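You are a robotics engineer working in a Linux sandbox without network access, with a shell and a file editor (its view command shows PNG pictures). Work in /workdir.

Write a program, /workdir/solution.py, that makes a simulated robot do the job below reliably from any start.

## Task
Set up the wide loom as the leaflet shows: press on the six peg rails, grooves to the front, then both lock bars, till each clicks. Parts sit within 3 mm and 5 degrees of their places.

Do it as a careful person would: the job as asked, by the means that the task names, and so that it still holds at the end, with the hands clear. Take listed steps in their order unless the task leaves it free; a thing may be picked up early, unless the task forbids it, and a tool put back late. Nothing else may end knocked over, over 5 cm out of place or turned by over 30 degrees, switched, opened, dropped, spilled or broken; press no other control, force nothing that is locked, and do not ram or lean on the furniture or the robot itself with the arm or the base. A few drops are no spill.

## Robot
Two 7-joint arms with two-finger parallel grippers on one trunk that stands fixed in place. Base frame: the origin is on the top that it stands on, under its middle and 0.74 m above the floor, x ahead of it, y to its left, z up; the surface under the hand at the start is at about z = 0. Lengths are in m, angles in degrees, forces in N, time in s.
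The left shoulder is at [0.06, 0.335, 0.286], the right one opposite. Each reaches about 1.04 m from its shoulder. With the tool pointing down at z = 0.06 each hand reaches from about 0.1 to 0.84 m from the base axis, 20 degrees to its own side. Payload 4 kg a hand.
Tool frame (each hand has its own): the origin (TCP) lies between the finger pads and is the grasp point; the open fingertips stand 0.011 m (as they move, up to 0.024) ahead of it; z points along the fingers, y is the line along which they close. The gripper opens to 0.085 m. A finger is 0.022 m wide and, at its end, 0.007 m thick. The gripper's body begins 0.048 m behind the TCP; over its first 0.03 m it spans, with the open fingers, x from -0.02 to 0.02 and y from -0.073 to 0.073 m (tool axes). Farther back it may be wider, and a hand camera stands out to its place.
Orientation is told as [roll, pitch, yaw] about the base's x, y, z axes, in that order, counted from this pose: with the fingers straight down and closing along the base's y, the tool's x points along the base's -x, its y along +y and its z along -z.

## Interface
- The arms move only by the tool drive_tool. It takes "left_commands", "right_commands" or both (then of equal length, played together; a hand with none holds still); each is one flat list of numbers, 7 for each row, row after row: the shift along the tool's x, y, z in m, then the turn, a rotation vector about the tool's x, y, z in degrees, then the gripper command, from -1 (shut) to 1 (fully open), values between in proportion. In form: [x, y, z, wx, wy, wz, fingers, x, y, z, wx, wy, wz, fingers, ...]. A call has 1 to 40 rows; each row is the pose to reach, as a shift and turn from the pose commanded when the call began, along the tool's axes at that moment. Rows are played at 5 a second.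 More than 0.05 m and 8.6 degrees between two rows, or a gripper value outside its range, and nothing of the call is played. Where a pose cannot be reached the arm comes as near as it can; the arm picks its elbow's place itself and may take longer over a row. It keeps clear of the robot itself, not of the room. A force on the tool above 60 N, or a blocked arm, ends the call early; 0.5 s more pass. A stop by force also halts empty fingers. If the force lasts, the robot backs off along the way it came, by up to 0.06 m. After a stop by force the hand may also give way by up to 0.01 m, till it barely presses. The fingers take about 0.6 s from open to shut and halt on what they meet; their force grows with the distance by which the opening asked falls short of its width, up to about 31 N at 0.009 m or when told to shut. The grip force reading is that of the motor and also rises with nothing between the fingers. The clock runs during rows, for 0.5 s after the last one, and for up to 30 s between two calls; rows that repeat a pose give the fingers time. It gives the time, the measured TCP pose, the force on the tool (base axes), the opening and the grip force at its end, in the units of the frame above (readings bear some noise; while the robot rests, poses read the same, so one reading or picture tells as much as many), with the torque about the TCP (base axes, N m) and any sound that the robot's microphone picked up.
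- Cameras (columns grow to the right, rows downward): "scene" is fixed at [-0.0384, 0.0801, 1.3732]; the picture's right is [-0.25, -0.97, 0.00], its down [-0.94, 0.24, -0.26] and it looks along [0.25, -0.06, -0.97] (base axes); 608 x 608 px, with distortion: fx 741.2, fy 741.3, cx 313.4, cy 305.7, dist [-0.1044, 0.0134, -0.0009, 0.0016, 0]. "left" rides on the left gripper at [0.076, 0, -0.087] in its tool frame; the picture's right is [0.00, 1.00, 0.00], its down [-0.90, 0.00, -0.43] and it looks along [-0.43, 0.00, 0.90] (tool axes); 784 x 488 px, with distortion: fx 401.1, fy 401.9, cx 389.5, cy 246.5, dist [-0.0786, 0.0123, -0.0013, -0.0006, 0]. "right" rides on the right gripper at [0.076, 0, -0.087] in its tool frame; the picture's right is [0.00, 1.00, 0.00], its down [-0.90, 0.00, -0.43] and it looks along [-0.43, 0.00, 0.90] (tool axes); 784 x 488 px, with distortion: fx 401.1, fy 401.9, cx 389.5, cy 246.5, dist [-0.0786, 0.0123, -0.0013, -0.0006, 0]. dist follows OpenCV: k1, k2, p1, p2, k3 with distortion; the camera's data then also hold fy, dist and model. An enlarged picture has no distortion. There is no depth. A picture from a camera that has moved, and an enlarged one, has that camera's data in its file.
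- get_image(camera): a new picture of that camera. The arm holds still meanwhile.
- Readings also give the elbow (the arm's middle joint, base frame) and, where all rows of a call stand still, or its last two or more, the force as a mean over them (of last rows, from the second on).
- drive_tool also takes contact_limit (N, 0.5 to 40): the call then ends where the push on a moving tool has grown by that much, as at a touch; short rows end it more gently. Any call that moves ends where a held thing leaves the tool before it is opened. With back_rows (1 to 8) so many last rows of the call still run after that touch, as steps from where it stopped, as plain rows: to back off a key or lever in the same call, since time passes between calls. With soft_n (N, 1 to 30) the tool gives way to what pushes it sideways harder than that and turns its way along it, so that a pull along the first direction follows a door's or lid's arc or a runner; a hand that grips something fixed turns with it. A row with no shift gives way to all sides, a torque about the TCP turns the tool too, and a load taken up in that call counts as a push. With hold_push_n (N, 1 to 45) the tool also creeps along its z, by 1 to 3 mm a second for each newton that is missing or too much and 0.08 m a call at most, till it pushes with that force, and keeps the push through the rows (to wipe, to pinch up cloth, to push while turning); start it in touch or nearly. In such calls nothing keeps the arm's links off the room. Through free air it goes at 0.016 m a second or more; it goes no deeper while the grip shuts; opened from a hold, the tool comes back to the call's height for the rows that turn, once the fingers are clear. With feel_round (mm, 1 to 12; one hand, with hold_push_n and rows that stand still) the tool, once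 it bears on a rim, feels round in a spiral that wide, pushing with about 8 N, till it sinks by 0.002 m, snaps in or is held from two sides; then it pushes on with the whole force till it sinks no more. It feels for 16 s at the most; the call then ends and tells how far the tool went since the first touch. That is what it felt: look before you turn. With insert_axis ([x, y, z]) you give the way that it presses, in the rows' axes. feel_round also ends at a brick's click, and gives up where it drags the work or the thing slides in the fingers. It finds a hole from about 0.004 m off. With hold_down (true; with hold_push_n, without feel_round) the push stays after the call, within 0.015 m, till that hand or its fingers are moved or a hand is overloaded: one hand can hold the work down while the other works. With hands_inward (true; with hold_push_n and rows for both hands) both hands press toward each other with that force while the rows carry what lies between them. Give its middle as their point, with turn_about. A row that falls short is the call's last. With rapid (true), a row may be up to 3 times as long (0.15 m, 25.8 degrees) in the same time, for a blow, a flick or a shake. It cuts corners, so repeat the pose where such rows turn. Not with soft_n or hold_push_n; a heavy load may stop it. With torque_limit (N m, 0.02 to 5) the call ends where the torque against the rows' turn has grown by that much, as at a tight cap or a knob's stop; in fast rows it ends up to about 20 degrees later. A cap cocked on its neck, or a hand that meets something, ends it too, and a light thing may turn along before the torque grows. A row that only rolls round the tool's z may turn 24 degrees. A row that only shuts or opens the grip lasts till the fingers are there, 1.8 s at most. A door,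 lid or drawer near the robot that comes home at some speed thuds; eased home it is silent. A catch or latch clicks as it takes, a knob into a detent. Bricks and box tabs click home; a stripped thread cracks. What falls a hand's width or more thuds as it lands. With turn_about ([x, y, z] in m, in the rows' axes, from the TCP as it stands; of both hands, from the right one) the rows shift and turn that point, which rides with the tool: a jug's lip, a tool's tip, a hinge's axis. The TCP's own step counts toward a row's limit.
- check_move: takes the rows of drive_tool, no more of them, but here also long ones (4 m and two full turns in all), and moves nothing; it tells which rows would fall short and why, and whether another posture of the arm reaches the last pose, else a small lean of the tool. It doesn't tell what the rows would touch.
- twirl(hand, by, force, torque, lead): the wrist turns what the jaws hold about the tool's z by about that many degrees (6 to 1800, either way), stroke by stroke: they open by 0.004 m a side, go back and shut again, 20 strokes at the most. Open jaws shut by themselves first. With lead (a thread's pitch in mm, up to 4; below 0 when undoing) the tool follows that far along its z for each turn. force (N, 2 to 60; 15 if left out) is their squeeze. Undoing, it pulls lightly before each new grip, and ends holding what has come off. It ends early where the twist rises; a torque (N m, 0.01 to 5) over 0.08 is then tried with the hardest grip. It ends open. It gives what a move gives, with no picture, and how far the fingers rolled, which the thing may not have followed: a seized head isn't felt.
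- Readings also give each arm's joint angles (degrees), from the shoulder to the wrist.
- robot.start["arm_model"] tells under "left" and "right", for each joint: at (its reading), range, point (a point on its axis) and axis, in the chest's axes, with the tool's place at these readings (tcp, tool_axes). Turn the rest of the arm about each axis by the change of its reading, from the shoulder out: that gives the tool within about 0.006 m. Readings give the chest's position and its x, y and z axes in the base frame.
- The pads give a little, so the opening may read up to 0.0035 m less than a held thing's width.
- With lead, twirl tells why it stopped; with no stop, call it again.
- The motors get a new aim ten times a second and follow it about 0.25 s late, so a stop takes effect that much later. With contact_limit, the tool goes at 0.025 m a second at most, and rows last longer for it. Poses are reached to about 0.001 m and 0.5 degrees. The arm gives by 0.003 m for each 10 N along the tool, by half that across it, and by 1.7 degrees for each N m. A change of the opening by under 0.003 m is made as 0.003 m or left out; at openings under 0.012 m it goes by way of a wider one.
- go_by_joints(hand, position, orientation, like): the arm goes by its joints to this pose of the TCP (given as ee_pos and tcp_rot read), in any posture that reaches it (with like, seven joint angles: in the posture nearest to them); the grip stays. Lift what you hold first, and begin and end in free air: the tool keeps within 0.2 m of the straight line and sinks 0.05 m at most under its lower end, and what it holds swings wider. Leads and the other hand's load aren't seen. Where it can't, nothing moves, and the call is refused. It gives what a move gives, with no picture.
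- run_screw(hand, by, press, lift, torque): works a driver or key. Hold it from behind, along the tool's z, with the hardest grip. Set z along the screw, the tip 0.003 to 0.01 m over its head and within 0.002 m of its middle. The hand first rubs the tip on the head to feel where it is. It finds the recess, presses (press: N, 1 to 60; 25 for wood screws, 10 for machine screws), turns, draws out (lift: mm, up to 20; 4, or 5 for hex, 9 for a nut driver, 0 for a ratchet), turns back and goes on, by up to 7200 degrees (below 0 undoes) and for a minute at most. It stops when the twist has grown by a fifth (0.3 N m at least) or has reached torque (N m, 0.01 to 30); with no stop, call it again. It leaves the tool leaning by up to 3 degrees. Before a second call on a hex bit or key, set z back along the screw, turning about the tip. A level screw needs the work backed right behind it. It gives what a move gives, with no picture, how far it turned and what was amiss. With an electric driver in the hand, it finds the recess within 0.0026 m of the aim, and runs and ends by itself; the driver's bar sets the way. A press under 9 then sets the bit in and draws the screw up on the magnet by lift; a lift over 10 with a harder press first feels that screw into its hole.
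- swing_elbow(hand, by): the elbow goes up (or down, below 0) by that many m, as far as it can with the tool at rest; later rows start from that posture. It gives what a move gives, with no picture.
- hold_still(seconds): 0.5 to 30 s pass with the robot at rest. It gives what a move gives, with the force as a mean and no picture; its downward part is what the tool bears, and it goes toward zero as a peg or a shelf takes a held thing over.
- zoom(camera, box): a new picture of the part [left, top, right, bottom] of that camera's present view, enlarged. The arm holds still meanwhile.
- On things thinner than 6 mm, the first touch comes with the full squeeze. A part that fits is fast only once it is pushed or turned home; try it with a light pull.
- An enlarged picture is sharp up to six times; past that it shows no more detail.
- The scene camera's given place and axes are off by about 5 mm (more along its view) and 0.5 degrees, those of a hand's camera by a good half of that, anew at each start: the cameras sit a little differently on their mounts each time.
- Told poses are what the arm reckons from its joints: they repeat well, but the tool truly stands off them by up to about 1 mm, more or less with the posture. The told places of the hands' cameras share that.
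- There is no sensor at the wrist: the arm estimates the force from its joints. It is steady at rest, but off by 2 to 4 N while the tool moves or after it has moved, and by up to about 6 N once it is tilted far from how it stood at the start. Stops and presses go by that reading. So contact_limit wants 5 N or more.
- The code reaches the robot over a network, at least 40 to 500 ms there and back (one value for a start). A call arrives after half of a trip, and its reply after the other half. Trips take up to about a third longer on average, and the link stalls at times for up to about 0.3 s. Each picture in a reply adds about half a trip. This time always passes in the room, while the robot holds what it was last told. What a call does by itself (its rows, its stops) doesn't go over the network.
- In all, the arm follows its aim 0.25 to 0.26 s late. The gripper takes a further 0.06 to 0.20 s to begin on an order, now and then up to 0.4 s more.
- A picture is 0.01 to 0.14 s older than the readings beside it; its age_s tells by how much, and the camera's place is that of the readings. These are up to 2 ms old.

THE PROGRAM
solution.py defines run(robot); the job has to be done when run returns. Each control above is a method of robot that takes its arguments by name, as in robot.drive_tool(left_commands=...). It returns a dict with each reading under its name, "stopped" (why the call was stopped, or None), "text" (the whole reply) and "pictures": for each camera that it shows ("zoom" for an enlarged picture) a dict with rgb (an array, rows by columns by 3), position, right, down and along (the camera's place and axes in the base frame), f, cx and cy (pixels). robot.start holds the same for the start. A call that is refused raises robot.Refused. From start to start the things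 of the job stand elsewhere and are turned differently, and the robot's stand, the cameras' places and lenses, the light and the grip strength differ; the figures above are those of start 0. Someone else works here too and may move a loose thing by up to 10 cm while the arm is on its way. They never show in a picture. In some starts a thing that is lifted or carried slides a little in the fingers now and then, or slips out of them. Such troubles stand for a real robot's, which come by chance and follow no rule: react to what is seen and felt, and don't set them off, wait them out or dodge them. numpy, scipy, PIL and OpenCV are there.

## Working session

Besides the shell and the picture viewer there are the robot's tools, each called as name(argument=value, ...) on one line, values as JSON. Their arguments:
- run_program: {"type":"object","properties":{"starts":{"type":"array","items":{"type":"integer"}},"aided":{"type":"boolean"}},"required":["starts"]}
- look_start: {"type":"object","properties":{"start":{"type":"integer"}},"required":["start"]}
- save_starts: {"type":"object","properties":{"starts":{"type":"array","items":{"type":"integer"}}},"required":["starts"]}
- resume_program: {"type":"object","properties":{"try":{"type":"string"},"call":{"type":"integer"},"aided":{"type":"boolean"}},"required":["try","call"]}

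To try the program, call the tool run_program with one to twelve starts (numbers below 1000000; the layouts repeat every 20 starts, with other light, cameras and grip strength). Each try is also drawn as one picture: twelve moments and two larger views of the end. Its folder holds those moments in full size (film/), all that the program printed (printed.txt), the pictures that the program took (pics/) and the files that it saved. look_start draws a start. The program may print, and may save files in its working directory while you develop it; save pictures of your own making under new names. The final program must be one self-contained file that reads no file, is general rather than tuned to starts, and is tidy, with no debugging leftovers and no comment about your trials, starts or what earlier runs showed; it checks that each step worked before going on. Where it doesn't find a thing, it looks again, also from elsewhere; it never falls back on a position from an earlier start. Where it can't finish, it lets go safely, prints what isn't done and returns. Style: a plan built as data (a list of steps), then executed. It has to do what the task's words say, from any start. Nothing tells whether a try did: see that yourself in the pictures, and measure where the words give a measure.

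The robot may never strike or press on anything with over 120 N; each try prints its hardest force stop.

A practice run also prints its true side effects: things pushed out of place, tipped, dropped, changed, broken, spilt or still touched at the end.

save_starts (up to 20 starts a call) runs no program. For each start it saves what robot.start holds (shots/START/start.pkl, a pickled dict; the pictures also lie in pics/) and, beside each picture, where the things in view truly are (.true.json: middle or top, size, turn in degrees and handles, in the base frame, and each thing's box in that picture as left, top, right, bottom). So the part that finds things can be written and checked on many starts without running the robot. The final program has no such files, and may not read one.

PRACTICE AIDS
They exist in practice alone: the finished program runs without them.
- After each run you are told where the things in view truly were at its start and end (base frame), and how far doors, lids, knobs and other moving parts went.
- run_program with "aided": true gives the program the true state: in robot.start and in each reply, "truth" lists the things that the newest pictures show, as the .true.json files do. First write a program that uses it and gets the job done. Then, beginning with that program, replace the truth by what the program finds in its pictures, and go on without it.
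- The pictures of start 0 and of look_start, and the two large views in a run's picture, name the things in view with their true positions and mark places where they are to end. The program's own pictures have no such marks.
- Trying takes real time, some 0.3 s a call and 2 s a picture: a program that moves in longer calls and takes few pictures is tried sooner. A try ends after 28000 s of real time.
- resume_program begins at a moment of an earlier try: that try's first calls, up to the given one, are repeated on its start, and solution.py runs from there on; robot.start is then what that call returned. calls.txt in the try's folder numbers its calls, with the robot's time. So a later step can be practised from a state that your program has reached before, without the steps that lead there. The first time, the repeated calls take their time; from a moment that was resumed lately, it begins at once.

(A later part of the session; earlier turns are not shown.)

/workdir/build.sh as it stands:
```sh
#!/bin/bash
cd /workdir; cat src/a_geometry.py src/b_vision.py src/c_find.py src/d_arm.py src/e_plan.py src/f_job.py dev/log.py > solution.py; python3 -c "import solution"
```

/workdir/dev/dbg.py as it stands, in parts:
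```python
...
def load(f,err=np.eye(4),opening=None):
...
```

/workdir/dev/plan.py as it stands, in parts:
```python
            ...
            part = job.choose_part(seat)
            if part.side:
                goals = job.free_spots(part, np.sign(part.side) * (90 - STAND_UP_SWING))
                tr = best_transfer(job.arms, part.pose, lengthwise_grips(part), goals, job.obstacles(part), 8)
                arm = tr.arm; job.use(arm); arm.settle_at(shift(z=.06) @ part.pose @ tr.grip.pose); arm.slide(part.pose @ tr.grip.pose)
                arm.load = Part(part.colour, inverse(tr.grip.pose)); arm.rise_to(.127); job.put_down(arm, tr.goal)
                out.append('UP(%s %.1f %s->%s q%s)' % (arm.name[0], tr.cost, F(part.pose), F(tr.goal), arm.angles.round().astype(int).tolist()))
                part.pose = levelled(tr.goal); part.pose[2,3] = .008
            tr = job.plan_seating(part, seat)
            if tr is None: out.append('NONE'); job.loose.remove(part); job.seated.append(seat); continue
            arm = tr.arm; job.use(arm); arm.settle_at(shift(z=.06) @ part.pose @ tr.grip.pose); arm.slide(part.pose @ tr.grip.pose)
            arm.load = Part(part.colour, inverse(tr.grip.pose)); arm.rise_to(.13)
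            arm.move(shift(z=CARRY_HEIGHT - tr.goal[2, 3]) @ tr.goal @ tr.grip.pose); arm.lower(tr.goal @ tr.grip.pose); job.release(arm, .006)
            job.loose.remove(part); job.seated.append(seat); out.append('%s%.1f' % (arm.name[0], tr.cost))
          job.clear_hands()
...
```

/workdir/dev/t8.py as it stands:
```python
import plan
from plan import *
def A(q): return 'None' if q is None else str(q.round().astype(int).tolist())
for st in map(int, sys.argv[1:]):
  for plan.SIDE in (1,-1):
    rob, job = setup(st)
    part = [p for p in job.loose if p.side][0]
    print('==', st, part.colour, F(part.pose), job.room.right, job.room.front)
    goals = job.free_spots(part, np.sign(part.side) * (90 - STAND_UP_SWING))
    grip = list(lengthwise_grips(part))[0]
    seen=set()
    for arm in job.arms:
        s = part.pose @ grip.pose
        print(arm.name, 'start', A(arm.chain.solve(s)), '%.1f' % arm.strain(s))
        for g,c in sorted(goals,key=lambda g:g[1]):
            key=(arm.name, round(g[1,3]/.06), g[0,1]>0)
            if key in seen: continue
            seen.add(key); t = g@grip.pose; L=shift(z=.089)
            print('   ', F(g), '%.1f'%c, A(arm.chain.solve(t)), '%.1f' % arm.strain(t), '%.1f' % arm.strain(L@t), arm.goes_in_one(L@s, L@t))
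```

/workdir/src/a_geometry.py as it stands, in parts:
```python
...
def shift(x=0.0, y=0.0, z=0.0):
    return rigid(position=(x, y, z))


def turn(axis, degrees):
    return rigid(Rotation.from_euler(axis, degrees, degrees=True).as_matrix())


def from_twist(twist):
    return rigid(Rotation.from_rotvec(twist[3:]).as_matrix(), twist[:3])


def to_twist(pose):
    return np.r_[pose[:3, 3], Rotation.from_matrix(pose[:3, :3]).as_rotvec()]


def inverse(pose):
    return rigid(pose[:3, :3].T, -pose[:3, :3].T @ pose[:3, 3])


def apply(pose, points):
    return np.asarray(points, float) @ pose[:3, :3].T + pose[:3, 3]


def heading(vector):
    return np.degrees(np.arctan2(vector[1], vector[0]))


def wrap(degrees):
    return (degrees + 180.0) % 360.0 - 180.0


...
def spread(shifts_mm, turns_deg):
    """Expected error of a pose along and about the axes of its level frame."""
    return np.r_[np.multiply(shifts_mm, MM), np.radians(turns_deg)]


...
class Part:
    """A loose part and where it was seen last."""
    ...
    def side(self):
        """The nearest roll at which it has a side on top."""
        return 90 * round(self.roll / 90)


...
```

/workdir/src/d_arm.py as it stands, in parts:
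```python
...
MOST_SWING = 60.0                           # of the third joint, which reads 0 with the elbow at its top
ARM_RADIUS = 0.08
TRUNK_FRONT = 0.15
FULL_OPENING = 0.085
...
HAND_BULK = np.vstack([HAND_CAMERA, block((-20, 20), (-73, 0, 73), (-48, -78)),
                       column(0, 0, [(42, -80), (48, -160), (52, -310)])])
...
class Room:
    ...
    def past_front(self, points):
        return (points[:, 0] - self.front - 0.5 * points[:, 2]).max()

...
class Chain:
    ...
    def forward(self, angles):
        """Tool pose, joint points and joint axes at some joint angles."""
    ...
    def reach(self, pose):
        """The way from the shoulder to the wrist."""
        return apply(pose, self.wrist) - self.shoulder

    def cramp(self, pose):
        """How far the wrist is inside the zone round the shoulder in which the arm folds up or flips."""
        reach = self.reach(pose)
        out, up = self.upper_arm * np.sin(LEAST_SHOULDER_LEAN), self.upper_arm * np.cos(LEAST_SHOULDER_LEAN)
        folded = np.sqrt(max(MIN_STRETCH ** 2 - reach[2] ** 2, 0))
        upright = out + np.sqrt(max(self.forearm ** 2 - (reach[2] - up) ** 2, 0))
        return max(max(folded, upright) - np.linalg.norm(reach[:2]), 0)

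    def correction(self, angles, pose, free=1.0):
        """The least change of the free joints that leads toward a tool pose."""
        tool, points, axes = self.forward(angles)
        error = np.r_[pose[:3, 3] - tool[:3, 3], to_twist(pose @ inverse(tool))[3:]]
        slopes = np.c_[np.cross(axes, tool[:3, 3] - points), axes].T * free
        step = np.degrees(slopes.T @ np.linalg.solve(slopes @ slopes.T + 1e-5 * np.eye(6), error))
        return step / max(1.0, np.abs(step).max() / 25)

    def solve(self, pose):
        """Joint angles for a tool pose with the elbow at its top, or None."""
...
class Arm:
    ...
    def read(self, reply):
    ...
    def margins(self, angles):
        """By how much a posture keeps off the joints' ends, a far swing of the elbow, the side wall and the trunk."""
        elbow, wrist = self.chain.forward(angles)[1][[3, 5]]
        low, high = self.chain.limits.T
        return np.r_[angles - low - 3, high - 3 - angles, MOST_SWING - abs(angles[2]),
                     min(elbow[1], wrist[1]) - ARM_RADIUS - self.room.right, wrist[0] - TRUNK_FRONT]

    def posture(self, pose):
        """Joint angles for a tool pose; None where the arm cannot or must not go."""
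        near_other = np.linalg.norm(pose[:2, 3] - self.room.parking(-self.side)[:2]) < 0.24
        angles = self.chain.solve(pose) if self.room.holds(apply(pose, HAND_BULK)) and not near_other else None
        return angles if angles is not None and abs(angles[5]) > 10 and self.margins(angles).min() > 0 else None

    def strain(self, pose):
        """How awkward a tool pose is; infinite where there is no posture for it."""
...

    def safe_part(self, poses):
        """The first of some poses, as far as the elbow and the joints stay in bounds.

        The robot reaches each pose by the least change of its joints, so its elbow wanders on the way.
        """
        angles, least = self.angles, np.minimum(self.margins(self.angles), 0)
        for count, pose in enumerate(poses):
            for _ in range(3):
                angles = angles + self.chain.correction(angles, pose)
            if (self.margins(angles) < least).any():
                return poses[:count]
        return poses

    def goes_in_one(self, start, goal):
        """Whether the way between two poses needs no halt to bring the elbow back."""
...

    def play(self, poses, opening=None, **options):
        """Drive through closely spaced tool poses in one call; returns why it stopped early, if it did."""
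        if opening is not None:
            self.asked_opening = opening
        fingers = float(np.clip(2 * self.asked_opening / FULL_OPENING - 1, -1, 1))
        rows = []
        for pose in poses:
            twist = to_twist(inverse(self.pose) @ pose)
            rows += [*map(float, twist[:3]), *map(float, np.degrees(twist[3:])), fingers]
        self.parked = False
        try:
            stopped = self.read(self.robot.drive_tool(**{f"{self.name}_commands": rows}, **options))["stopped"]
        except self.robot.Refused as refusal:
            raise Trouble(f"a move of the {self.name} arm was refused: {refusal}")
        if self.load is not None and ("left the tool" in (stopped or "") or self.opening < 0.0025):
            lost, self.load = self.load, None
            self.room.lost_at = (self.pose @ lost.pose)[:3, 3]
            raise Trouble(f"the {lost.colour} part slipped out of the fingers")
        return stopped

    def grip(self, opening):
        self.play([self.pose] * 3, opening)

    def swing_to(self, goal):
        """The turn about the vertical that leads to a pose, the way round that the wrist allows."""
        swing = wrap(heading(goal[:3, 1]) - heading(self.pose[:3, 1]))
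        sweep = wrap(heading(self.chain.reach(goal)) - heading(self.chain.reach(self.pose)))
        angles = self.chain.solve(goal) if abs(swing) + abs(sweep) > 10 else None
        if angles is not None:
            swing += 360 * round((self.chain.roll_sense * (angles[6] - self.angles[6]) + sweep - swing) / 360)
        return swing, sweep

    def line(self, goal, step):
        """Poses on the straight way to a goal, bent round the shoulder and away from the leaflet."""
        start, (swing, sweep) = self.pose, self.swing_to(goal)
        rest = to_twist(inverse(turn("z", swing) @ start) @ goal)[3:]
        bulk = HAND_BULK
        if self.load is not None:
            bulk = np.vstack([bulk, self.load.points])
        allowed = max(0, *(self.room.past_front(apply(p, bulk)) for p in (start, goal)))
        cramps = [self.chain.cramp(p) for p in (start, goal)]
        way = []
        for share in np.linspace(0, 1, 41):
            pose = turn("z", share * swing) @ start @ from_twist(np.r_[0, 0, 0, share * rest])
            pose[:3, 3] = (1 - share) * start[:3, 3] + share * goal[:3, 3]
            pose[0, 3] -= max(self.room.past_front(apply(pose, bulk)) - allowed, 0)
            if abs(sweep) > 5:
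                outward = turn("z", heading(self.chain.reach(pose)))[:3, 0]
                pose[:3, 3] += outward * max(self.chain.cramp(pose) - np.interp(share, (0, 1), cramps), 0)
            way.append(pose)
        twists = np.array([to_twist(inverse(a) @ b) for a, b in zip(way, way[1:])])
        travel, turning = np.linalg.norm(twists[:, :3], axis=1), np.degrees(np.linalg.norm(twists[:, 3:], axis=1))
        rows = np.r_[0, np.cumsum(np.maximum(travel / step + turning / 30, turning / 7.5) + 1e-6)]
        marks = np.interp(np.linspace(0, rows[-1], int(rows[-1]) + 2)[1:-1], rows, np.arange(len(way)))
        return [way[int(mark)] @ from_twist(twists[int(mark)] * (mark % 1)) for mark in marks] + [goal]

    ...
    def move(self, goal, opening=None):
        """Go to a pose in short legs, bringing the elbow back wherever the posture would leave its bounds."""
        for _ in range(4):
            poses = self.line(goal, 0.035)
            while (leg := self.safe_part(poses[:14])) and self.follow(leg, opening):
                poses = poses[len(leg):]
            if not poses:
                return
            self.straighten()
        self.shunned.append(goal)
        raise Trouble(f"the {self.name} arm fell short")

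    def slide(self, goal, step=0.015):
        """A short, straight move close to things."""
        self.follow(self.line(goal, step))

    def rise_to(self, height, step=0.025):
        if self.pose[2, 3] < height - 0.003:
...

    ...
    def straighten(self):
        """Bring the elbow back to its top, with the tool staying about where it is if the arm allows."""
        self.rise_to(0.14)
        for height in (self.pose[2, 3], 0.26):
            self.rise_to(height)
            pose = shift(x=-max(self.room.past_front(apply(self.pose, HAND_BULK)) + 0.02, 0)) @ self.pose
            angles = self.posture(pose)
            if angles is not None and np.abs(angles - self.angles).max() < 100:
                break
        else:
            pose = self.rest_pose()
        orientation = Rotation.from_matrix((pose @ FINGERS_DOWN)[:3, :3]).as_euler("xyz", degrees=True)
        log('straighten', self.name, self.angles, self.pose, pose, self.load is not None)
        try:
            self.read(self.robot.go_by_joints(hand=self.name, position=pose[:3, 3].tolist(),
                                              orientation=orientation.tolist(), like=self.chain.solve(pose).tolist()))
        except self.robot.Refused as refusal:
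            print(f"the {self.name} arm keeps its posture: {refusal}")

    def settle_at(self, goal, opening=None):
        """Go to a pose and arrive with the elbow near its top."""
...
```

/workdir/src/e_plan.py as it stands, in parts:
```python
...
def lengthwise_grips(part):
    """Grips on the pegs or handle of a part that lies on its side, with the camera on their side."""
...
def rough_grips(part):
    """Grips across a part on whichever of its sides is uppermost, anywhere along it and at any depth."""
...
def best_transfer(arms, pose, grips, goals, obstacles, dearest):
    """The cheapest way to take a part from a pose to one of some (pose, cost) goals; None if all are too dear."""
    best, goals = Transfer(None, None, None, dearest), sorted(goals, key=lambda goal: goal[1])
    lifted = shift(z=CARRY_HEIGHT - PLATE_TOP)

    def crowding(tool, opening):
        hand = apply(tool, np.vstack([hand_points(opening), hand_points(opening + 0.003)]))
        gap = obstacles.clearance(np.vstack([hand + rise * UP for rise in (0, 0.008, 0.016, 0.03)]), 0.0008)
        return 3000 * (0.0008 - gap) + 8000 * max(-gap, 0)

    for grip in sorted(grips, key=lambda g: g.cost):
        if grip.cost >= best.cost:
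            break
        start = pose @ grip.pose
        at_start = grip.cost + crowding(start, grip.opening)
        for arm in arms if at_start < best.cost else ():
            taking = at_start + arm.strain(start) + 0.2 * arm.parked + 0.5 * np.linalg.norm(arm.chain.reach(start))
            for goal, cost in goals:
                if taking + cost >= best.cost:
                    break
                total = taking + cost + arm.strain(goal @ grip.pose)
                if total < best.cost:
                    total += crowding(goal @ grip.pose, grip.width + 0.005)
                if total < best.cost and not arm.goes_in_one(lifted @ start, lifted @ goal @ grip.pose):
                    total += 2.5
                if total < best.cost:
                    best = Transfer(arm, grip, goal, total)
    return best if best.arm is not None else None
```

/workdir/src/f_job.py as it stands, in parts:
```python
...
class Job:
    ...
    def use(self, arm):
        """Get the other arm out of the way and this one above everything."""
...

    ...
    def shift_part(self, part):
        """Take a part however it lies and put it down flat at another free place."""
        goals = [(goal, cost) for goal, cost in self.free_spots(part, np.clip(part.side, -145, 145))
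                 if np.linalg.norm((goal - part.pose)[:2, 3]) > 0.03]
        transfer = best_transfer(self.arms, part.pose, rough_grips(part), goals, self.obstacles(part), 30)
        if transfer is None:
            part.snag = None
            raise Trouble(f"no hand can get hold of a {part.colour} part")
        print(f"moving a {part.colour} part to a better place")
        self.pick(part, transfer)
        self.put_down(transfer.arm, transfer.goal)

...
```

```bash
cd /workdir && sed -i 's/^from plan import \*/from plan import *\nimport builtins; print=builtins.print/' dev/t8.py && python3 dev/t8.py 4 0
```

```text
== 4 blue <264.4 338.2 14.0|y-102.0 p0.0 r90.0> -0.5883732486276799 0.45
right start [75, 66, 0, 46, 0, 68, -177] inf
    <263.2 332.6 11.0|y-102.0 p0.0 r30.0> 0.0 None inf inf False
    <263.3 333.1 11.0|y78.0 p0.0 r30.0> 0.2 [66, 59, 0, 108, 14, -48, -4] 0.7 0.7 False
    <241.2 325.5 11.0|y78.0 p0.0 r30.0> 0.7 [68, 59, 0, 111, 11, -50, -2] 0.7 0.7 False
    <260.7 320.9 11.0|y-102.0 p0.0 r30.0> 1.6 None inf inf False
    <263.6 -197.2 11.0|y88.0 p-0.0 r30.0> 2.6 [-32, 61, 0, 138, -72, 52, -158] inf inf False
    <264.0 -185.7 11.0|y-92.0 p0.0 r30.0> 2.8 [66, 60, 0, 103, 20, 75, -174] inf 3.0 False
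    <273.6 -260.3 11.0|y-93.0 p0.0 r30.0> 3.2 [60, 59, 0, 115, 26, 66, -177] inf 3.2 False
    <257.5 245.3 11.0|y91.0 p0.0 r30.0> 3.2 [53, 58, 0, 117, 40, -57, -3] 0.7 0.7 False
    <253.5 434.7 11.0|y-89.0 p0.0 r30.0> 3.2 None inf inf False
    <273.4 -254.7 11.0|y87.0 p0.0 r30.0> 3.2 [-41, 59, 0, 132, -58, 54, -169] inf inf False
    <270.4 -319.7 11.0|y87.0 p0.0 r30.0> 3.2 [-49, 58, 0, 124, -45, 58, -178] inf inf False
    <257.3 256.8 11.0|y-89.0 p0.0 r30.0> 3.7 None inf inf False
    <253.7 423.2 11.0|y91.0 p0.0 r30.0> 3.7 [65, 65, 0, 86, 42, -35, -22] 0.7 0.7 False
    <271.0 -308.2 11.0|y-93.0 p0.0 r30.0> 3.7 [56, 58, 0, 123, 31, 59, 179] inf inf False
left start None inf
    <263.2 332.6 11.0|y-102.0 p0.0 r30.0> 0.0 [-50, 58, 0, 122, -28, 60, -180] inf inf False
    <263.3 333.1 11.0|y78.0 p0.0 r30.0> 0.2 [56, 59, 0, 128, 49, 55, 174] inf inf False
    <241.2 325.5 11.0|y78.0 p0.0 r30.0> 0.7 [61, 59, 0, 129, 45, 54, 174] inf inf False
    <260.7 320.9 11.0|y-102.0 p0.0 r30.0> 1.6 [-49, 58, 0, 124, -29, 58, -179] inf inf False
    <263.6 -197.2 11.0|y88.0 p-0.0 r30.0> 2.6 None inf inf False
    <264.0 -185.7 11.0|y-92.0 p0.0 r30.0> 2.8 [53, 59, 0, 131, 36, -68, 7] 0.7 0.7 False
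    <273.6 -260.3 11.0|y-93.0 p0.0 r30.0> 3.2 [58, 58, 0, 119, 36, -58, -2] 0.7 0.7 False
    <257.5 245.3 11.0|y91.0 p0.0 r30.0> 3.2 [57, 59, 0, 109, 30, 70, -173] inf 2.8 False
    <253.5 434.7 11.0|y-89.0 p0.0 r30.0> 3.2 [-67, 59, 0, 113, -22, 68, 176] inf inf False
    <273.4 -254.7 11.0|y87.0 p0.0 r30.0> 3.2 None inf inf False
    <270.4 -319.7 11.0|y87.0 p0.0 r30.0> 3.2 None inf inf False
    <257.3 256.8 11.0|y-89.0 p0.0 r30.0> 3.7 [-51, 62, 0, 140, -52, 45, -160] 2.2 inf False
    <253.7 423.2 11.0|y91.0 p0.0 r30.0> 3.7 [38, 60, 0, 134, 59, 52, 167] 2.7 inf False
    <271.0 -308.2 11.0|y-93.0 p0.0 r30.0> 3.7 [62, 59, 0, 111, 35, -52, -7] inf inf False
== 4 blue <259.6 315.8 14.0|y-102.0 p0.0 r-90.0> -0.5826267513723201 0.45
right start [75, 70, 0, 37, 0, 73, 3] 1.0
    <263.2 332.6 11.0|y78.0 p0.0 r-30.0> 0.0 None inf inf False
    <263.3 333.1 11.0|y-102.0 p0.0 r-30.0> 0.2 [74, 59, 0, 110, 5, -49, -1] 0.7 0.7 True
    <260.8 321.4 11.0|y-102.0 p0.0 r-30.0> 1.0 [73, 59, 0, 112, 5, -51, -1] 0.7 0.7 True
    <241.1 325.0 11.0|y78.0 p0.0 r-30.0> 1.3 None inf inf False
    <266.4 -114.8 11.0|y88.0 p0.0 r-30.0> 2.2 [63, 65, 0, 84, 21, 89, -167] 2.7 2.5 False
    <266.0 -126.3 11.0|y-92.0 p0.0 r-30.0> 2.8 None inf inf False
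    <273.6 -260.3 11.0|y87.0 p0.0 r-30.0> 3.2 [53, 59, 0, 109, 31, 70, -173] inf 2.7 False
    <257.5 245.3 11.0|y-89.0 p0.0 r-30.0> 3.2 [60, 58, 0, 123, 30, -61, 1] 0.7 0.7 True
    <253.5 434.7 11.0|y91.0 p0.0 r-30.0> 3.2 None inf inf False
    <273.4 -254.7 11.0|y-93.0 p0.0 r-30.0> 3.2 [-49, 62, 0, 139, -56, 46, -160] inf inf False
    <276.6 -195.3 11.0|y87.0 p0.0 r-30.0> 3.2 [57, 61, 0, 98, 26, 78, -170] 3.0 2.6 False
    <270.4 -319.7 11.0|y-93.0 p0.0 r-30.0> 3.2 [-58, 59, 0, 131, -39, 52, -173] inf inf False
    <257.3 256.8 11.0|y91.0 p0.0 r-30.0> 3.7 None inf inf False
    <276.0 -206.8 11.0|y-93.0 p0.0 r-30.0> 3.7 None inf inf False
    <253.7 423.2 11.0|y-89.0 p0.0 r-30.0> 3.7 [71, 63, 0, 92, 30, -37, -14] 0.7 0.7 True
    <271.0 -308.2 11.0|y87.0 p0.0 r-30.0> 3.7 [49, 58, 0, 116, 37, 64, -176] inf 2.9 False
left start None inf
    <263.2 332.6 11.0|y78.0 p0.0 r-30.0> 0.0 [-42, 59, 0, 116, -34, 65, 176] inf 3.0 False
    <263.3 333.1 11.0|y-102.0 p0.0 r-30.0> 0.2 [65, 60, 0, 135, 44, 48, 168] 2.8 inf False
    <260.8 321.4 11.0|y-102.0 p0.0 r-30.0> 1.0 [66, 60, 0, 134, 41, 50, 170] 3.0 inf False
    <241.1 325.0 11.0|y78.0 p0.0 r-30.0> 1.3 [-44, 58, 0, 120, -34, 62, 179] inf 3.2 False
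    <266.4 -114.8 11.0|y88.0 p0.0 r-30.0> 2.2 [35, 59, 0, 132, 52, -66, 10] 0.7 0.7 False
    <266.0 -126.3 11.0|y-92.0 p0.0 r-30.0> 2.8 None inf inf False
    <273.6 -260.3 11.0|y87.0 p0.0 r-30.0> 3.2 [51, 59, 0, 112, 46, -53, -8] inf inf False
    <257.5 245.3 11.0|y-89.0 p0.0 r-30.0> 3.2 [64, 59, 0, 115, 24, 66, -177] inf inf False
    <253.5 434.7 11.0|y91.0 p0.0 r-30.0> 3.2 [-60, 60, 0, 107, -28, 72, 173] inf 2.8 False
    <273.4 -254.7 11.0|y-93.0 p0.0 r-30.0> 3.2 None inf inf False
    <276.6 -195.3 11.0|y87.0 p0.0 r-30.0> 3.2 [44, 58, 0, 120, 49, -59, -1] 0.7 0.7 False
    <270.4 -319.7 11.0|y-93.0 p0.0 r-30.0> 3.2 None inf inf False
    <257.3 256.8 11.0|y91.0 p0.0 r-30.0> 3.7 [-42, 59, 0, 132, -55, 53, -169] 2.9 inf False
    <276.0 -206.8 11.0|y-93.0 p0.0 r-30.0> 3.7 None inf inf False
    <253.7 423.2 11.0|y-89.0 p0.0 r-30.0> 3.7 [46, 63, 0, 141, 57, 44, 157] 2.3 inf False
    <271.0 -308.2 11.0|y87.0 p0.0 r-30.0> 3.7 [55, 60, 0, 104, 45, -48, -13] inf inf False
== 0 pink <332.0 -281.7 14.0|y-100.0 p0.0 r90.0> -0.6411686777100899 0.492
right start None inf
    <331.0 -287.3 11.0|y-100.0 p0.0 r30.0> 0.0 [48, 59, 0, 110, 29, 70, -174] inf 2.9 True
    <329.0 -298.7 11.0|y80.0 p0.0 r30.0> 0.1 [-43, 58, 0, 122, -57, 60, -180] inf inf False
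    <335.2 -263.7 11.0|y-100.0 p0.0 r30.0> 0.5 [50, 60, 0, 106, 27, 73, -173] inf 2.8 True
    <335.2 -263.7 11.0|y80.0 p0.0 r30.0> 1.8 [-38, 58, 0, 125, -64, 58, -176] inf 3.1 False
    <314.4 277.3 11.0|y87.0 p0.0 r30.0> 3.2 [50, 60, 0, 107, 43, -50, -11] 0.7 0.7 False
    <313.6 271.7 11.0|y-93.0 p0.0 r30.0> 3.2 None inf inf False
    <309.6 206.7 11.0|y-93.0 p0.0 r30.0> 3.2 None inf inf False
    <306.4 147.3 11.0|y87.0 p0.0 r30.0> 3.2 [37, 58, 0, 125, 49, -62, 3] 0.7 0.7 False
    <317.6 336.7 11.0|y-93.0 p0.0 r30.0> 3.2 None inf inf False
    <330.5 -185.3 11.0|y-91.0 p0.0 r30.0> 3.2 [60, 61, 0, 98, 25, 78, -170] 3.0 2.6 True
    <326.5 -374.7 11.0|y89.0 p0.0 r30.0> 3.2 [-47, 60, 0, 107, -40, 70, 170] inf inf False
    <310.4 212.3 11.0|y87.0 p0.0 r30.0> 3.2 [44, 58, 0, 117, 45, -56, -4] 0.7 0.7 False
    <326.7 -363.2 11.0|y-91.0 p0.0 r30.0> 3.7 [46, 58, 0, 126, 45, 57, 176] inf inf True
    <309.0 195.2 11.0|y87.0 p0.0 r30.0> 3.7 [42, 58, 0, 119, 46, -58, -2] 0.7 0.7 False
    <330.3 -196.8 11.0|y89.0 p0.0 r30.0> 3.7 [-25, 58, 0, 126, -69, 58, -175] inf 3.1 False
    <311.0 223.8 11.0|y-93.0 p0.0 r30.0> 3.7 None inf inf False
left start [70, 64, 0, 50, 0, 66, 30] 0.7
    <331.0 -287.3 11.0|y-100.0 p0.0 r30.0> 0.0 [51, 60, 0, 106, 57, -51, -14] 0.7 0.7 False
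    <329.0 -298.7 11.0|y80.0 p0.0 r30.0> 0.1 None inf inf False
    <335.2 -263.7 11.0|y-100.0 p0.0 r30.0> 0.5 [48, 59, 0, 109, 58, -53, -12] 0.7 0.7 False
    <335.2 -263.7 11.0|y80.0 p0.0 r30.0> 1.8 None inf inf False
    <314.4 277.3 11.0|y87.0 p0.0 r30.0> 3.2 [49, 59, 0, 108, 40, 69, -171] 3.1 2.4 False
    <313.6 271.7 11.0|y-93.0 p0.0 r30.0> 3.2 [-43, 59, 0, 130, -48, 54, -173] inf inf False
    <309.6 206.7 11.0|y-93.0 p0.0 r30.0> 3.2 [-34, 61, 0, 137, -64, 50, -161] 2.2 inf False
    <306.4 147.3 11.0|y87.0 p0.0 r30.0> 3.2 [59, 64, 0, 87, 29, 85, -164] 2.4 2.1 False
    <317.6 336.7 11.0|y-93.0 p0.0 r30.0> 3.2 [-50, 58, 0, 121, -36, 61, 179] inf 3.2 False
    <330.5 -185.3 11.0|y-91.0 p0.0 r30.0> 3.2 [46, 58, 0, 125, 44, -63, 3] 0.7 0.7 False
    <326.5 -374.7 11.0|y89.0 p0.0 r30.0> 3.2 None inf inf False
    <310.4 212.3 11.0|y87.0 p0.0 r30.0> 3.2 [55, 61, 0, 98, 34, 77, -167] 2.7 2.2 False
    <326.7 -363.2 11.0|y-91.0 p0.0 r30.0> 3.7 [61, 62, 0, 98, 39, -43, -15] inf inf True
    <309.0 195.2 11.0|y87.0 p0.0 r30.0> 3.7 [56, 62, 0, 96, 32, 79, -166] 2.6 2.2 False
    <330.3 -196.8 11.0|y89.0 p0.0 r30.0> 3.7 None inf inf False
    <311.0 223.8 11.0|y-93.0 p0.0 r30.0> 3.7 [-37, 60, 0, 136, -59, 51, -164] 2.5 inf False
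== 0 pink <328.0 -304.3 14.0|y-100.0 p-0.0 r-90.0> -0.64683132228991 0.492
right start None inf
    <331.0 -287.3 11.0|y80.0 p-0.0 r-30.0> 0.0 [40, 61, 0, 100, 35, 75, -168] 2.8 2.3 False
    <329.0 -298.7 11.0|y-100.0 p0.0 r-30.0> 0.1 [-52, 60, 0, 133, -55, 52, -168] inf inf False
    <335.2 -263.7 11.0|y80.0 p-0.0 r-30.0> 0.5 [42, 62, 0, 96, 33, 78, -166] 2.6 2.2 False
    <314.4 277.3 11.0|y-93.0 p0.0 r-30.0> 3.2 [59, 59, 0, 115, 30, -55, -4] 0.7 0.7 False
    <313.6 271.7 11.0|y87.0 p0.0 r-30.0> 3.2 None inf inf False
    <306.4 147.3 11.0|y-93.0 p0.0 r-30.0> 3.2 [47, 60, 0, 135, 36, -72, 10] 0.7 0.7 False
    <309.6 206.7 11.0|y87.0 p0.0 r-30.0> 3.2 None inf inf False
    <317.6 336.7 11.0|y87.0 p0.0 r-30.0> 3.2 None inf inf False
    <310.4 212.3 11.0|y-93.0 p0.0 r-30.0> 3.2 [54, 58, 0, 126, 32, -63, 2] 0.7 0.7 False
    <329.5 -244.7 11.0|y-91.0 p0.0 r-30.0> 3.2 [-40, 60, 0, 134, -59, 52, -167] 2.7 inf False
    <330.5 -185.3 11.0|y89.0 p0.0 r-30.0> 3.2 [53, 64, 0, 89, 31, 83, -164] 2.4 2.1 False
    <326.5 -374.7 11.0|y-91.0 p0.0 r-30.0> 3.2 [-55, 58, 0, 117, -34, 64, 177] inf inf False
    <309.0 195.2 11.0|y-93.0 p0.0 r-30.0> 3.7 [53, 59, 0, 128, 32, -66, 4] 0.7 0.7 False
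    <330.3 -196.8 11.0|y-91.0 p0.0 r-30.0> 3.7 [-32, 61, 0, 138, -72, 52, -159] 2.0 inf False
    <311.0 223.8 11.0|y87.0 p0.0 r-30.0> 3.7 None inf inf False
    <326.7 -363.2 11.0|y89.0 p0.0 r-30.0> 3.7 [37, 59, 0, 116, 49, 64, -175] inf 2.6 False
left start [69, 62, 0, 56, 0, 62, -149] 1.9
    <331.0 -287.3 11.0|y80.0 p-0.0 r-30.0> 0.0 [45, 63, 0, 93, -109, 49, 153] inf inf True
    <329.0 -298.7 11.0|y-100.0 p0.0 r-30.0> 0.1 None inf inf False
    <335.2 -263.7 11.0|y80.0 p-0.0 r-30.0> 0.5 [43, 62, 0, 95, -108, 50, 155] 1.7 1.1 True
    <314.4 277.3 11.0|y-93.0 p0.0 r-30.0> 3.2 [58, 58, 0, 118, 34, 63, -178] inf 3.1 True
    <313.6 271.7 11.0|y87.0 p0.0 r-30.0> 3.2 [-34, 58, 0, 119, -51, 62, 178] inf 2.8 False
    <306.4 147.3 11.0|y-93.0 p0.0 r-30.0> 3.2 [67, 62, 0, 96, 23, 80, -170] 3.0 2.7 True
    <309.6 206.7 11.0|y87.0 p0.0 r-30.0> 3.2 [-26, 58, 0, 126, -63, 58, -176] inf 3.2 False
    <317.6 336.7 11.0|y87.0 p0.0 r-30.0> 3.2 [-42, 59, 0, 111, -42, 67, 172] inf 2.5 False
    <310.4 212.3 11.0|y-93.0 p0.0 r-30.0> 3.2 [63, 60, 0, 107, 27, 71, -173] inf 2.8 True
    <329.5 -244.7 11.0|y-91.0 p0.0 r-30.0> 3.2 None inf inf False
    <330.5 -185.3 11.0|y89.0 p0.0 r-30.0> 3.2 [38, 59, 0, 114, 57, -56, -7] 0.7 0.7 False
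    <326.5 -374.7 11.0|y-91.0 p0.0 r-30.0> 3.2 None inf inf False
    <309.0 195.2 11.0|y-93.0 p0.0 r-30.0> 3.7 [64, 60, 0, 105, 26, 74, -172] inf 2.8 True
    <330.3 -196.8 11.0|y-91.0 p0.0 r-30.0> 3.7 None inf inf False
    <311.0 223.8 11.0|y87.0 p0.0 r-30.0> 3.7 [-28, 58, 0, 124, -60, 59, -178] inf 3.0 False
    <326.7 -363.2 11.0|y89.0 p0.0 r-30.0> 3.7 [54, 64, 0, 88, 55, -40, -26] inf inf True
```

```bash
cd /workdir && cat > dev/ed.py <<'E'
def sub(path, old, new, count=1):
    s = open(path).read()
    assert s.count(old) >= 1, (path, old)
    assert count != 1 or s.count(old) == 1, (path, old, s.count(old))
    open(path, 'w').write(s.replace(old, new))
def between(path, start, end, new):
    s = open(path).read()
    i = s.index(start); j = s.index(end, i) if end else len(s)
    open(path, 'w').write(s[:i] + new + s[j:])
A,B,C,D,P,J = ('/workdir/src/'+n+'.py' for n in 'a_geometry b_vision c_find d_arm e_plan f_job'.split())
E
python3 - <<'E'
import sys; sys.path.insert(0,'dev')
from ed import *
between(D, '    def safe_part(self, poses):', '    def play(', '''    def foresee(self, poses):
        """The postures along some poses, as far as the elbow and the joints stay in bounds.

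        The robot reaches each pose by the least change of its joints, so its elbow wanders on the way.
        """
        postures, angles, least = [], self.angles, np.minimum(self.margins(self.angles), 0)
        for pose in poses:
            for _ in range(3):
                angles = angles + self.chain.correction(angles, pose)
            if (self.margins(angles) < least).any():
                break
            postures.append(angles)
        return postures

    def halts(self, start, goal):
        """How often the elbow has to be brought back on the way between two poses; infinite if there is no way."""
        stand_in, postures = copy.copy(self), []
        for count in range(3):
            stand_in.pose, stand_in.angles = start, self.posture(start)
            if stand_in.angles is None or postures and np.abs(stand_in.angles - postures[-1]).max() > MOST_RESET:
                break
            poses = stand_in.line(goal, 0.05)
            postures = stand_in.foresee(poses)
            if len(postures) == len(poses):
                return count
            start = poses[len(postures) - 1] if postures else start
        return np.inf

''')
sub(D, 'ARM_RADIUS = 0.08\n', 'MOST_RESET = 100.0                          # of any joint while the tool is to stay where it is\nARM_RADIUS = 0.08\n')
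sub(D, 'np.abs(angles - self.angles).max() < 100', 'np.abs(angles - self.angles).max() < MOST_RESET')
sub(D, 'while (leg := self.safe_part(poses[:14])) and', 'while (leg := poses[:len(self.foresee(poses[:14]))]) and')
between(D, '    def swing_to(self, goal):', '        twists = np.array', '''    def straight_way(self, goal, angles, shares):
        """Poses straight toward a goal, turning the way that the wrist allows and bent round the shoulder."""
        start = self.pose
        swing = wrap(heading(goal[:3, 1]) - heading(start[:3, 1]))
        sweep = wrap(heading(self.chain.reach(goal)) - heading(self.chain.reach(start)))
        if angles is not None:
            swing += 360 * round((self.chain.roll_sense * (angles[6] - self.angles[6]) + sweep - swing) / 360)
        rest = to_twist(inverse(turn("z", swing) @ start) @ goal)[3:]
        cramps = [self.chain.cramp(pose) for pose in (start, goal)]
        for share in shares:
            pose = turn("z", share * swing) @ start @ from_twist(np.r_[0, 0, 0, share * rest])
            pose[:3, 3] = (1 - share) * start[:3, 3] + share * goal[:3, 3]
            if abs(sweep) > 5:
                outward = turn("z", heading(self.chain.reach(pose)))[:3, 0]
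                pose[:3, 3] += outward * max(self.chain.cramp(pose) - np.interp(share, (0, 1), cramps), 0)
            yield pose

    def joint_way(self, goal, angles, shares):
        """Poses toward a goal that lead the wrist through its stretched position to its other side."""
        model_error = to_twist(inverse(self.chain.forward(self.angles)[0]) @ self.pose)
        for share in shares:
            pose = self.chain.forward((1 - share) * self.angles + share * angles)[0] @ from_twist((1 - share) * model_error)
            pose[2, 3] = max(pose[2, 3], min(self.pose[2, 3], goal[2, 3]))
            yield pose

    def line(self, goal, step):
        """Evenly spaced poses on the way to a goal, kept away from the leaflet."""
        far = np.abs(to_twist(inverse(self.pose) @ goal) / spread([60, 60, 200], [8, 8, 8])).max() > 1
        angles = self.chain.solve(goal) if far else None
        bends_over = angles is not None and angles[5] * self.angles[5] < 0
        way = list((self.joint_way if bends_over else self.straight_way)(goal, angles, np.linspace(0, 1, 41)))
        bulk = HAND_BULK if self.load is None else np.vstack([HAND_BULK, self.load.points])
        allowed = max(0, *(self.room.past_front(apply(pose, bulk)) for pose in (self.pose, goal)))
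        for pose in way:
            pose[0, 3] -= max(self.room.past_front(apply(pose, bulk)) - allowed, 0)
''')
sub(P, '''                if total < best.cost and not arm.goes_in_one(lifted @ start, lifted @ goal @ grip.pose):
                    total += 2.5
''', '''                if total < best.cost:
                    total += 1.5 * arm.halts(lifted @ start, lifted @ goal @ grip.pose)
''')
sub(J, '''        transfer = best_transfer(self.arms, part.pose, rough_grips(part)''', '''        if abs(part.side) == 90:
            next_grip = next(lengthwise_grips(part)).pose
            goals = [(goal, cost + min(5, *(arm.strain(goal @ next_grip) for arm in self.arms))) for goal, cost in goals]
        transfer = best_transfer(self.arms, part.pose, rough_grips(part)''')
sub('dev/plan.py', '''            if part.side:
''', '''            for _ in range(3 * bool(part.side)):
''')
sub('dev/plan.py', '''                arm = tr.arm; job.use(arm); arm.settle_at(shift(z=.06) @ part.pose @ tr.grip.pose); arm.slide(part.pose @ tr.grip.pose)
                arm.load = Part(part.colour, inverse(tr.grip.pose)); arm.rise_to(.127)''', '''                if tr is None:
                    job.pick = lambda p, t: (job.use(t.arm), t.arm.settle_at(shift(z=.06) @ p.pose @ t.grip.pose), t.arm.slide(p.pose @ t.grip.pose), setattr(t.arm, 'load', Part(p.colour, inverse(t.grip.pose))), t.arm.rise_to(.13), setattr(p, 'pose', t.goal), out.append('SHIFT(%s %.1f %s)' % (t.arm.name[0], t.cost, F(t.goal))))
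                    job.shift_part(part); continue
                arm = tr.arm; job.use(arm); arm.settle_at(shift(z=.06) @ part.pose @ tr.grip.pose); arm.slide(part.pose @ tr.grip.pose)
                arm.load = Part(part.colour, inverse(tr.grip.pose)); arm.rise_to(.127)''')
sub('dev/plan.py', "part.pose[2,3] = .008\n", "part.pose[2,3] = .008; break\n")
E
./build.sh; python3 dev/plan.py
```

```text
0 right -0.64 ey -0.51 joints 6/0 short 0 t2 r0.3 r0.4 UP(l 1.9 <332.0 -281.7 14.0|y-100.0 p0.0 r90.0>-><331.0 -287.3 11.0|y-100.0 p0.0 r30.0> q[15, 66, -50, 111, 39, -17, 30]) r0.7 l0.8 l0.6 r0.8 l1.4 r1.4
0 right -0.65 ey -0.52 joints 5/0 short 0 t2 r0.3 r0.4 UP(r 2.2 <328.0 -304.3 14.0|y-100.0 p-0.0 r-90.0>-><307.7 171.3 11.0|y-93.0 p0.0 r-30.0> q[1, 65, -49, 127, 24, -30, 47]) r0.3 l0.8 l0.6 r0.8 l1.4 r1.4
1 right -0.62 ey -0.49 joints 5/0 short 0 t2 r0.3 l0.5 l0.8 l1.0 l1.0 r0.9 r4.3 r1.2
2 right -0.64 ey -0.51 joints 6/0 short 0 t2 r0.3 r0.5 r0.6 l0.8 l0.6 UP(r 2.6 <307.2 -352.5 14.0|y91.0 p0.0 r90.0>-><315.3 234.3 11.0|y93.0 p0.0 r30.0> q[7, 67, -51, 115, 31, -19, 40]) r0.7 r1.2 l1.4
2 right -0.64 ey -0.51 joints 6/0 short 0 t2 r0.3 r0.5 r0.6 l0.8 l0.6 UP(r 2.6 <306.8 -329.5 14.0|y91.0 p0.0 r-90.0>-><315.3 234.3 11.0|y-87.0 p0.0 r-30.0> q[48, 50, 2, 125, 50, -58, -6]) r0.6 r1.2 l1.4
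3 right -0.61 ey -0.48 joints 7/0 short 0 t1 r0.3 l0.5 l0.6 l1.0 l0.8 r0.9 l1.4 r1.4
4 right -0.59 ey -0.46 joints 8/0 short 0 t2 r0.8 UP(r 2.2 <264.6 -167.5 14.0|y88.0 p0.0 r90.0>-><257.1 269.3 11.0|y91.0 p0.0 r30.0> q[21, 61, -42, 119, 24, -32, 34]) r0.8 l0.6 l1.0 UP(r 5.5 <264.4 338.2 14.0|y-102.0 p0.0 r90.0>-><260.8 321.4 11.0|y78.0 p0.0 r30.0> q[99, 55, 35, 123, 17, -57, -34]) r1.3 r0.7 r1.2 l1.5
4 right -0.58 ey -0.45 joints 8/0 short 0 t2 r0.8 UP(l 1.2 <265.4 -144.5 14.0|y88.0 p0.0 r-90.0>-><265.2 -150.3 11.0|y88.0 p0.0 r-30.0> q[19, 59, -33, 143, 28, -54, 38]) l0.7 l0.4 l1.0 UP(r 2.2 <259.6 315.8 14.0|y-102.0 p0.0 r-90.0>-><260.8 321.4 11.0|y-102.0 p0.0 r-30.0> q[70, 50, -4, 121, 4, -51, 3]) l1.2 r0.9 r1.2 l1.5
5 right -0.48 ey -0.35 joints 3/0 short 0 t1 r0.5 r0.2 l1.0 l0.6 l0.7 r0.7 r1.1 l1.4
6 right -0.48 ey -0.35 joints 4/0 short 0 t1 r0.2 NONE r0.6 r0.2 l1.2 l0.7 l1.3 l1.5
7 right -0.54 ey -0.41 joints 3/0 short 0 t2 l0.6 l0.3 r0.6 l0.8 l0.6 r0.8 l1.5 r1.4
8 right -0.48 ey -0.39 joints 3/0 short 0 t1 l1.0 r0.4 r0.4 l0.8 l0.9 r0.8 r1.2 l1.4
9 right -0.62 ey -0.49 joints 8/1 short 0 t2 r0.3 l0.5 l0.7 UP(r 3.3 <249.6 363.6 14.0|y-35.0 p0.0 r90.0>-><269.5 209.3 11.0|y95.0 p0.0 r30.0> q[44, 50, 4, 124, 57, -59, -8]) r0.6 r0.9 r0.7 l1.4 r1.4
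9 right -0.62 ey -0.49 joints 10/0 short 0 t2 r0.3 l0.5 l0.7 UP(r 3.2 <268.4 350.4 14.0|y-35.0 p0.0 r-90.0>-><269.5 209.3 11.0|y-85.0 p-0.0 r-30.0> q[14, 65, -49, 132, 18, -37, 50]) r0.3 r0.9 r0.7 l1.4 r1.4
10 right -0.58 ey -0.45 joints 6/0 short 0 t2 r0.6 r0.8 l0.5 l1.0 l1.0 r1.0 NONE l1.4
11 right -0.49 ey -0.36 joints 3/0 short 0 t2 r0.2 l1.2 l0.4 l0.7 l0.8 r0.8 r1.2 l1.4Traceback (most recent call last):
  File "/workdir/dev/plan.py", line 52, in <module>
    rob, job = setup(st); out = []; t0 = time.time()
               ~~~~~^^^^
  File "/workdir/dev/plan.py", line 47, in setup
    job.count_parts()
    ~~~~~~~~~~~~~~~^^
  File "/workdir/solution.py", line 1544, in count_parts
    self.search(colour)
    ~~~~~~~~~~~^^^^^^^^
  File "/workdir/solution.py", line 1251, in search
    for place, height, yaws in places():
                               ~~~~~~^^
  File "/workdir/solution.py", line 1242, in places
    hints = [strip for strip in strips(self.scene(), colour, self.bodies(colour))
                                       ~~~~~~~~~~^^
  File "/workdir/solution.py", line 1137, in scene
    return View(self.robot.get_image(camera="scene")["pictures"]["scene"], self.scene_gains)
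                ^^^^^^^^^^^^^^^^^^^^
AttributeError: 'Fake' object has no attribute 'get_image'
```

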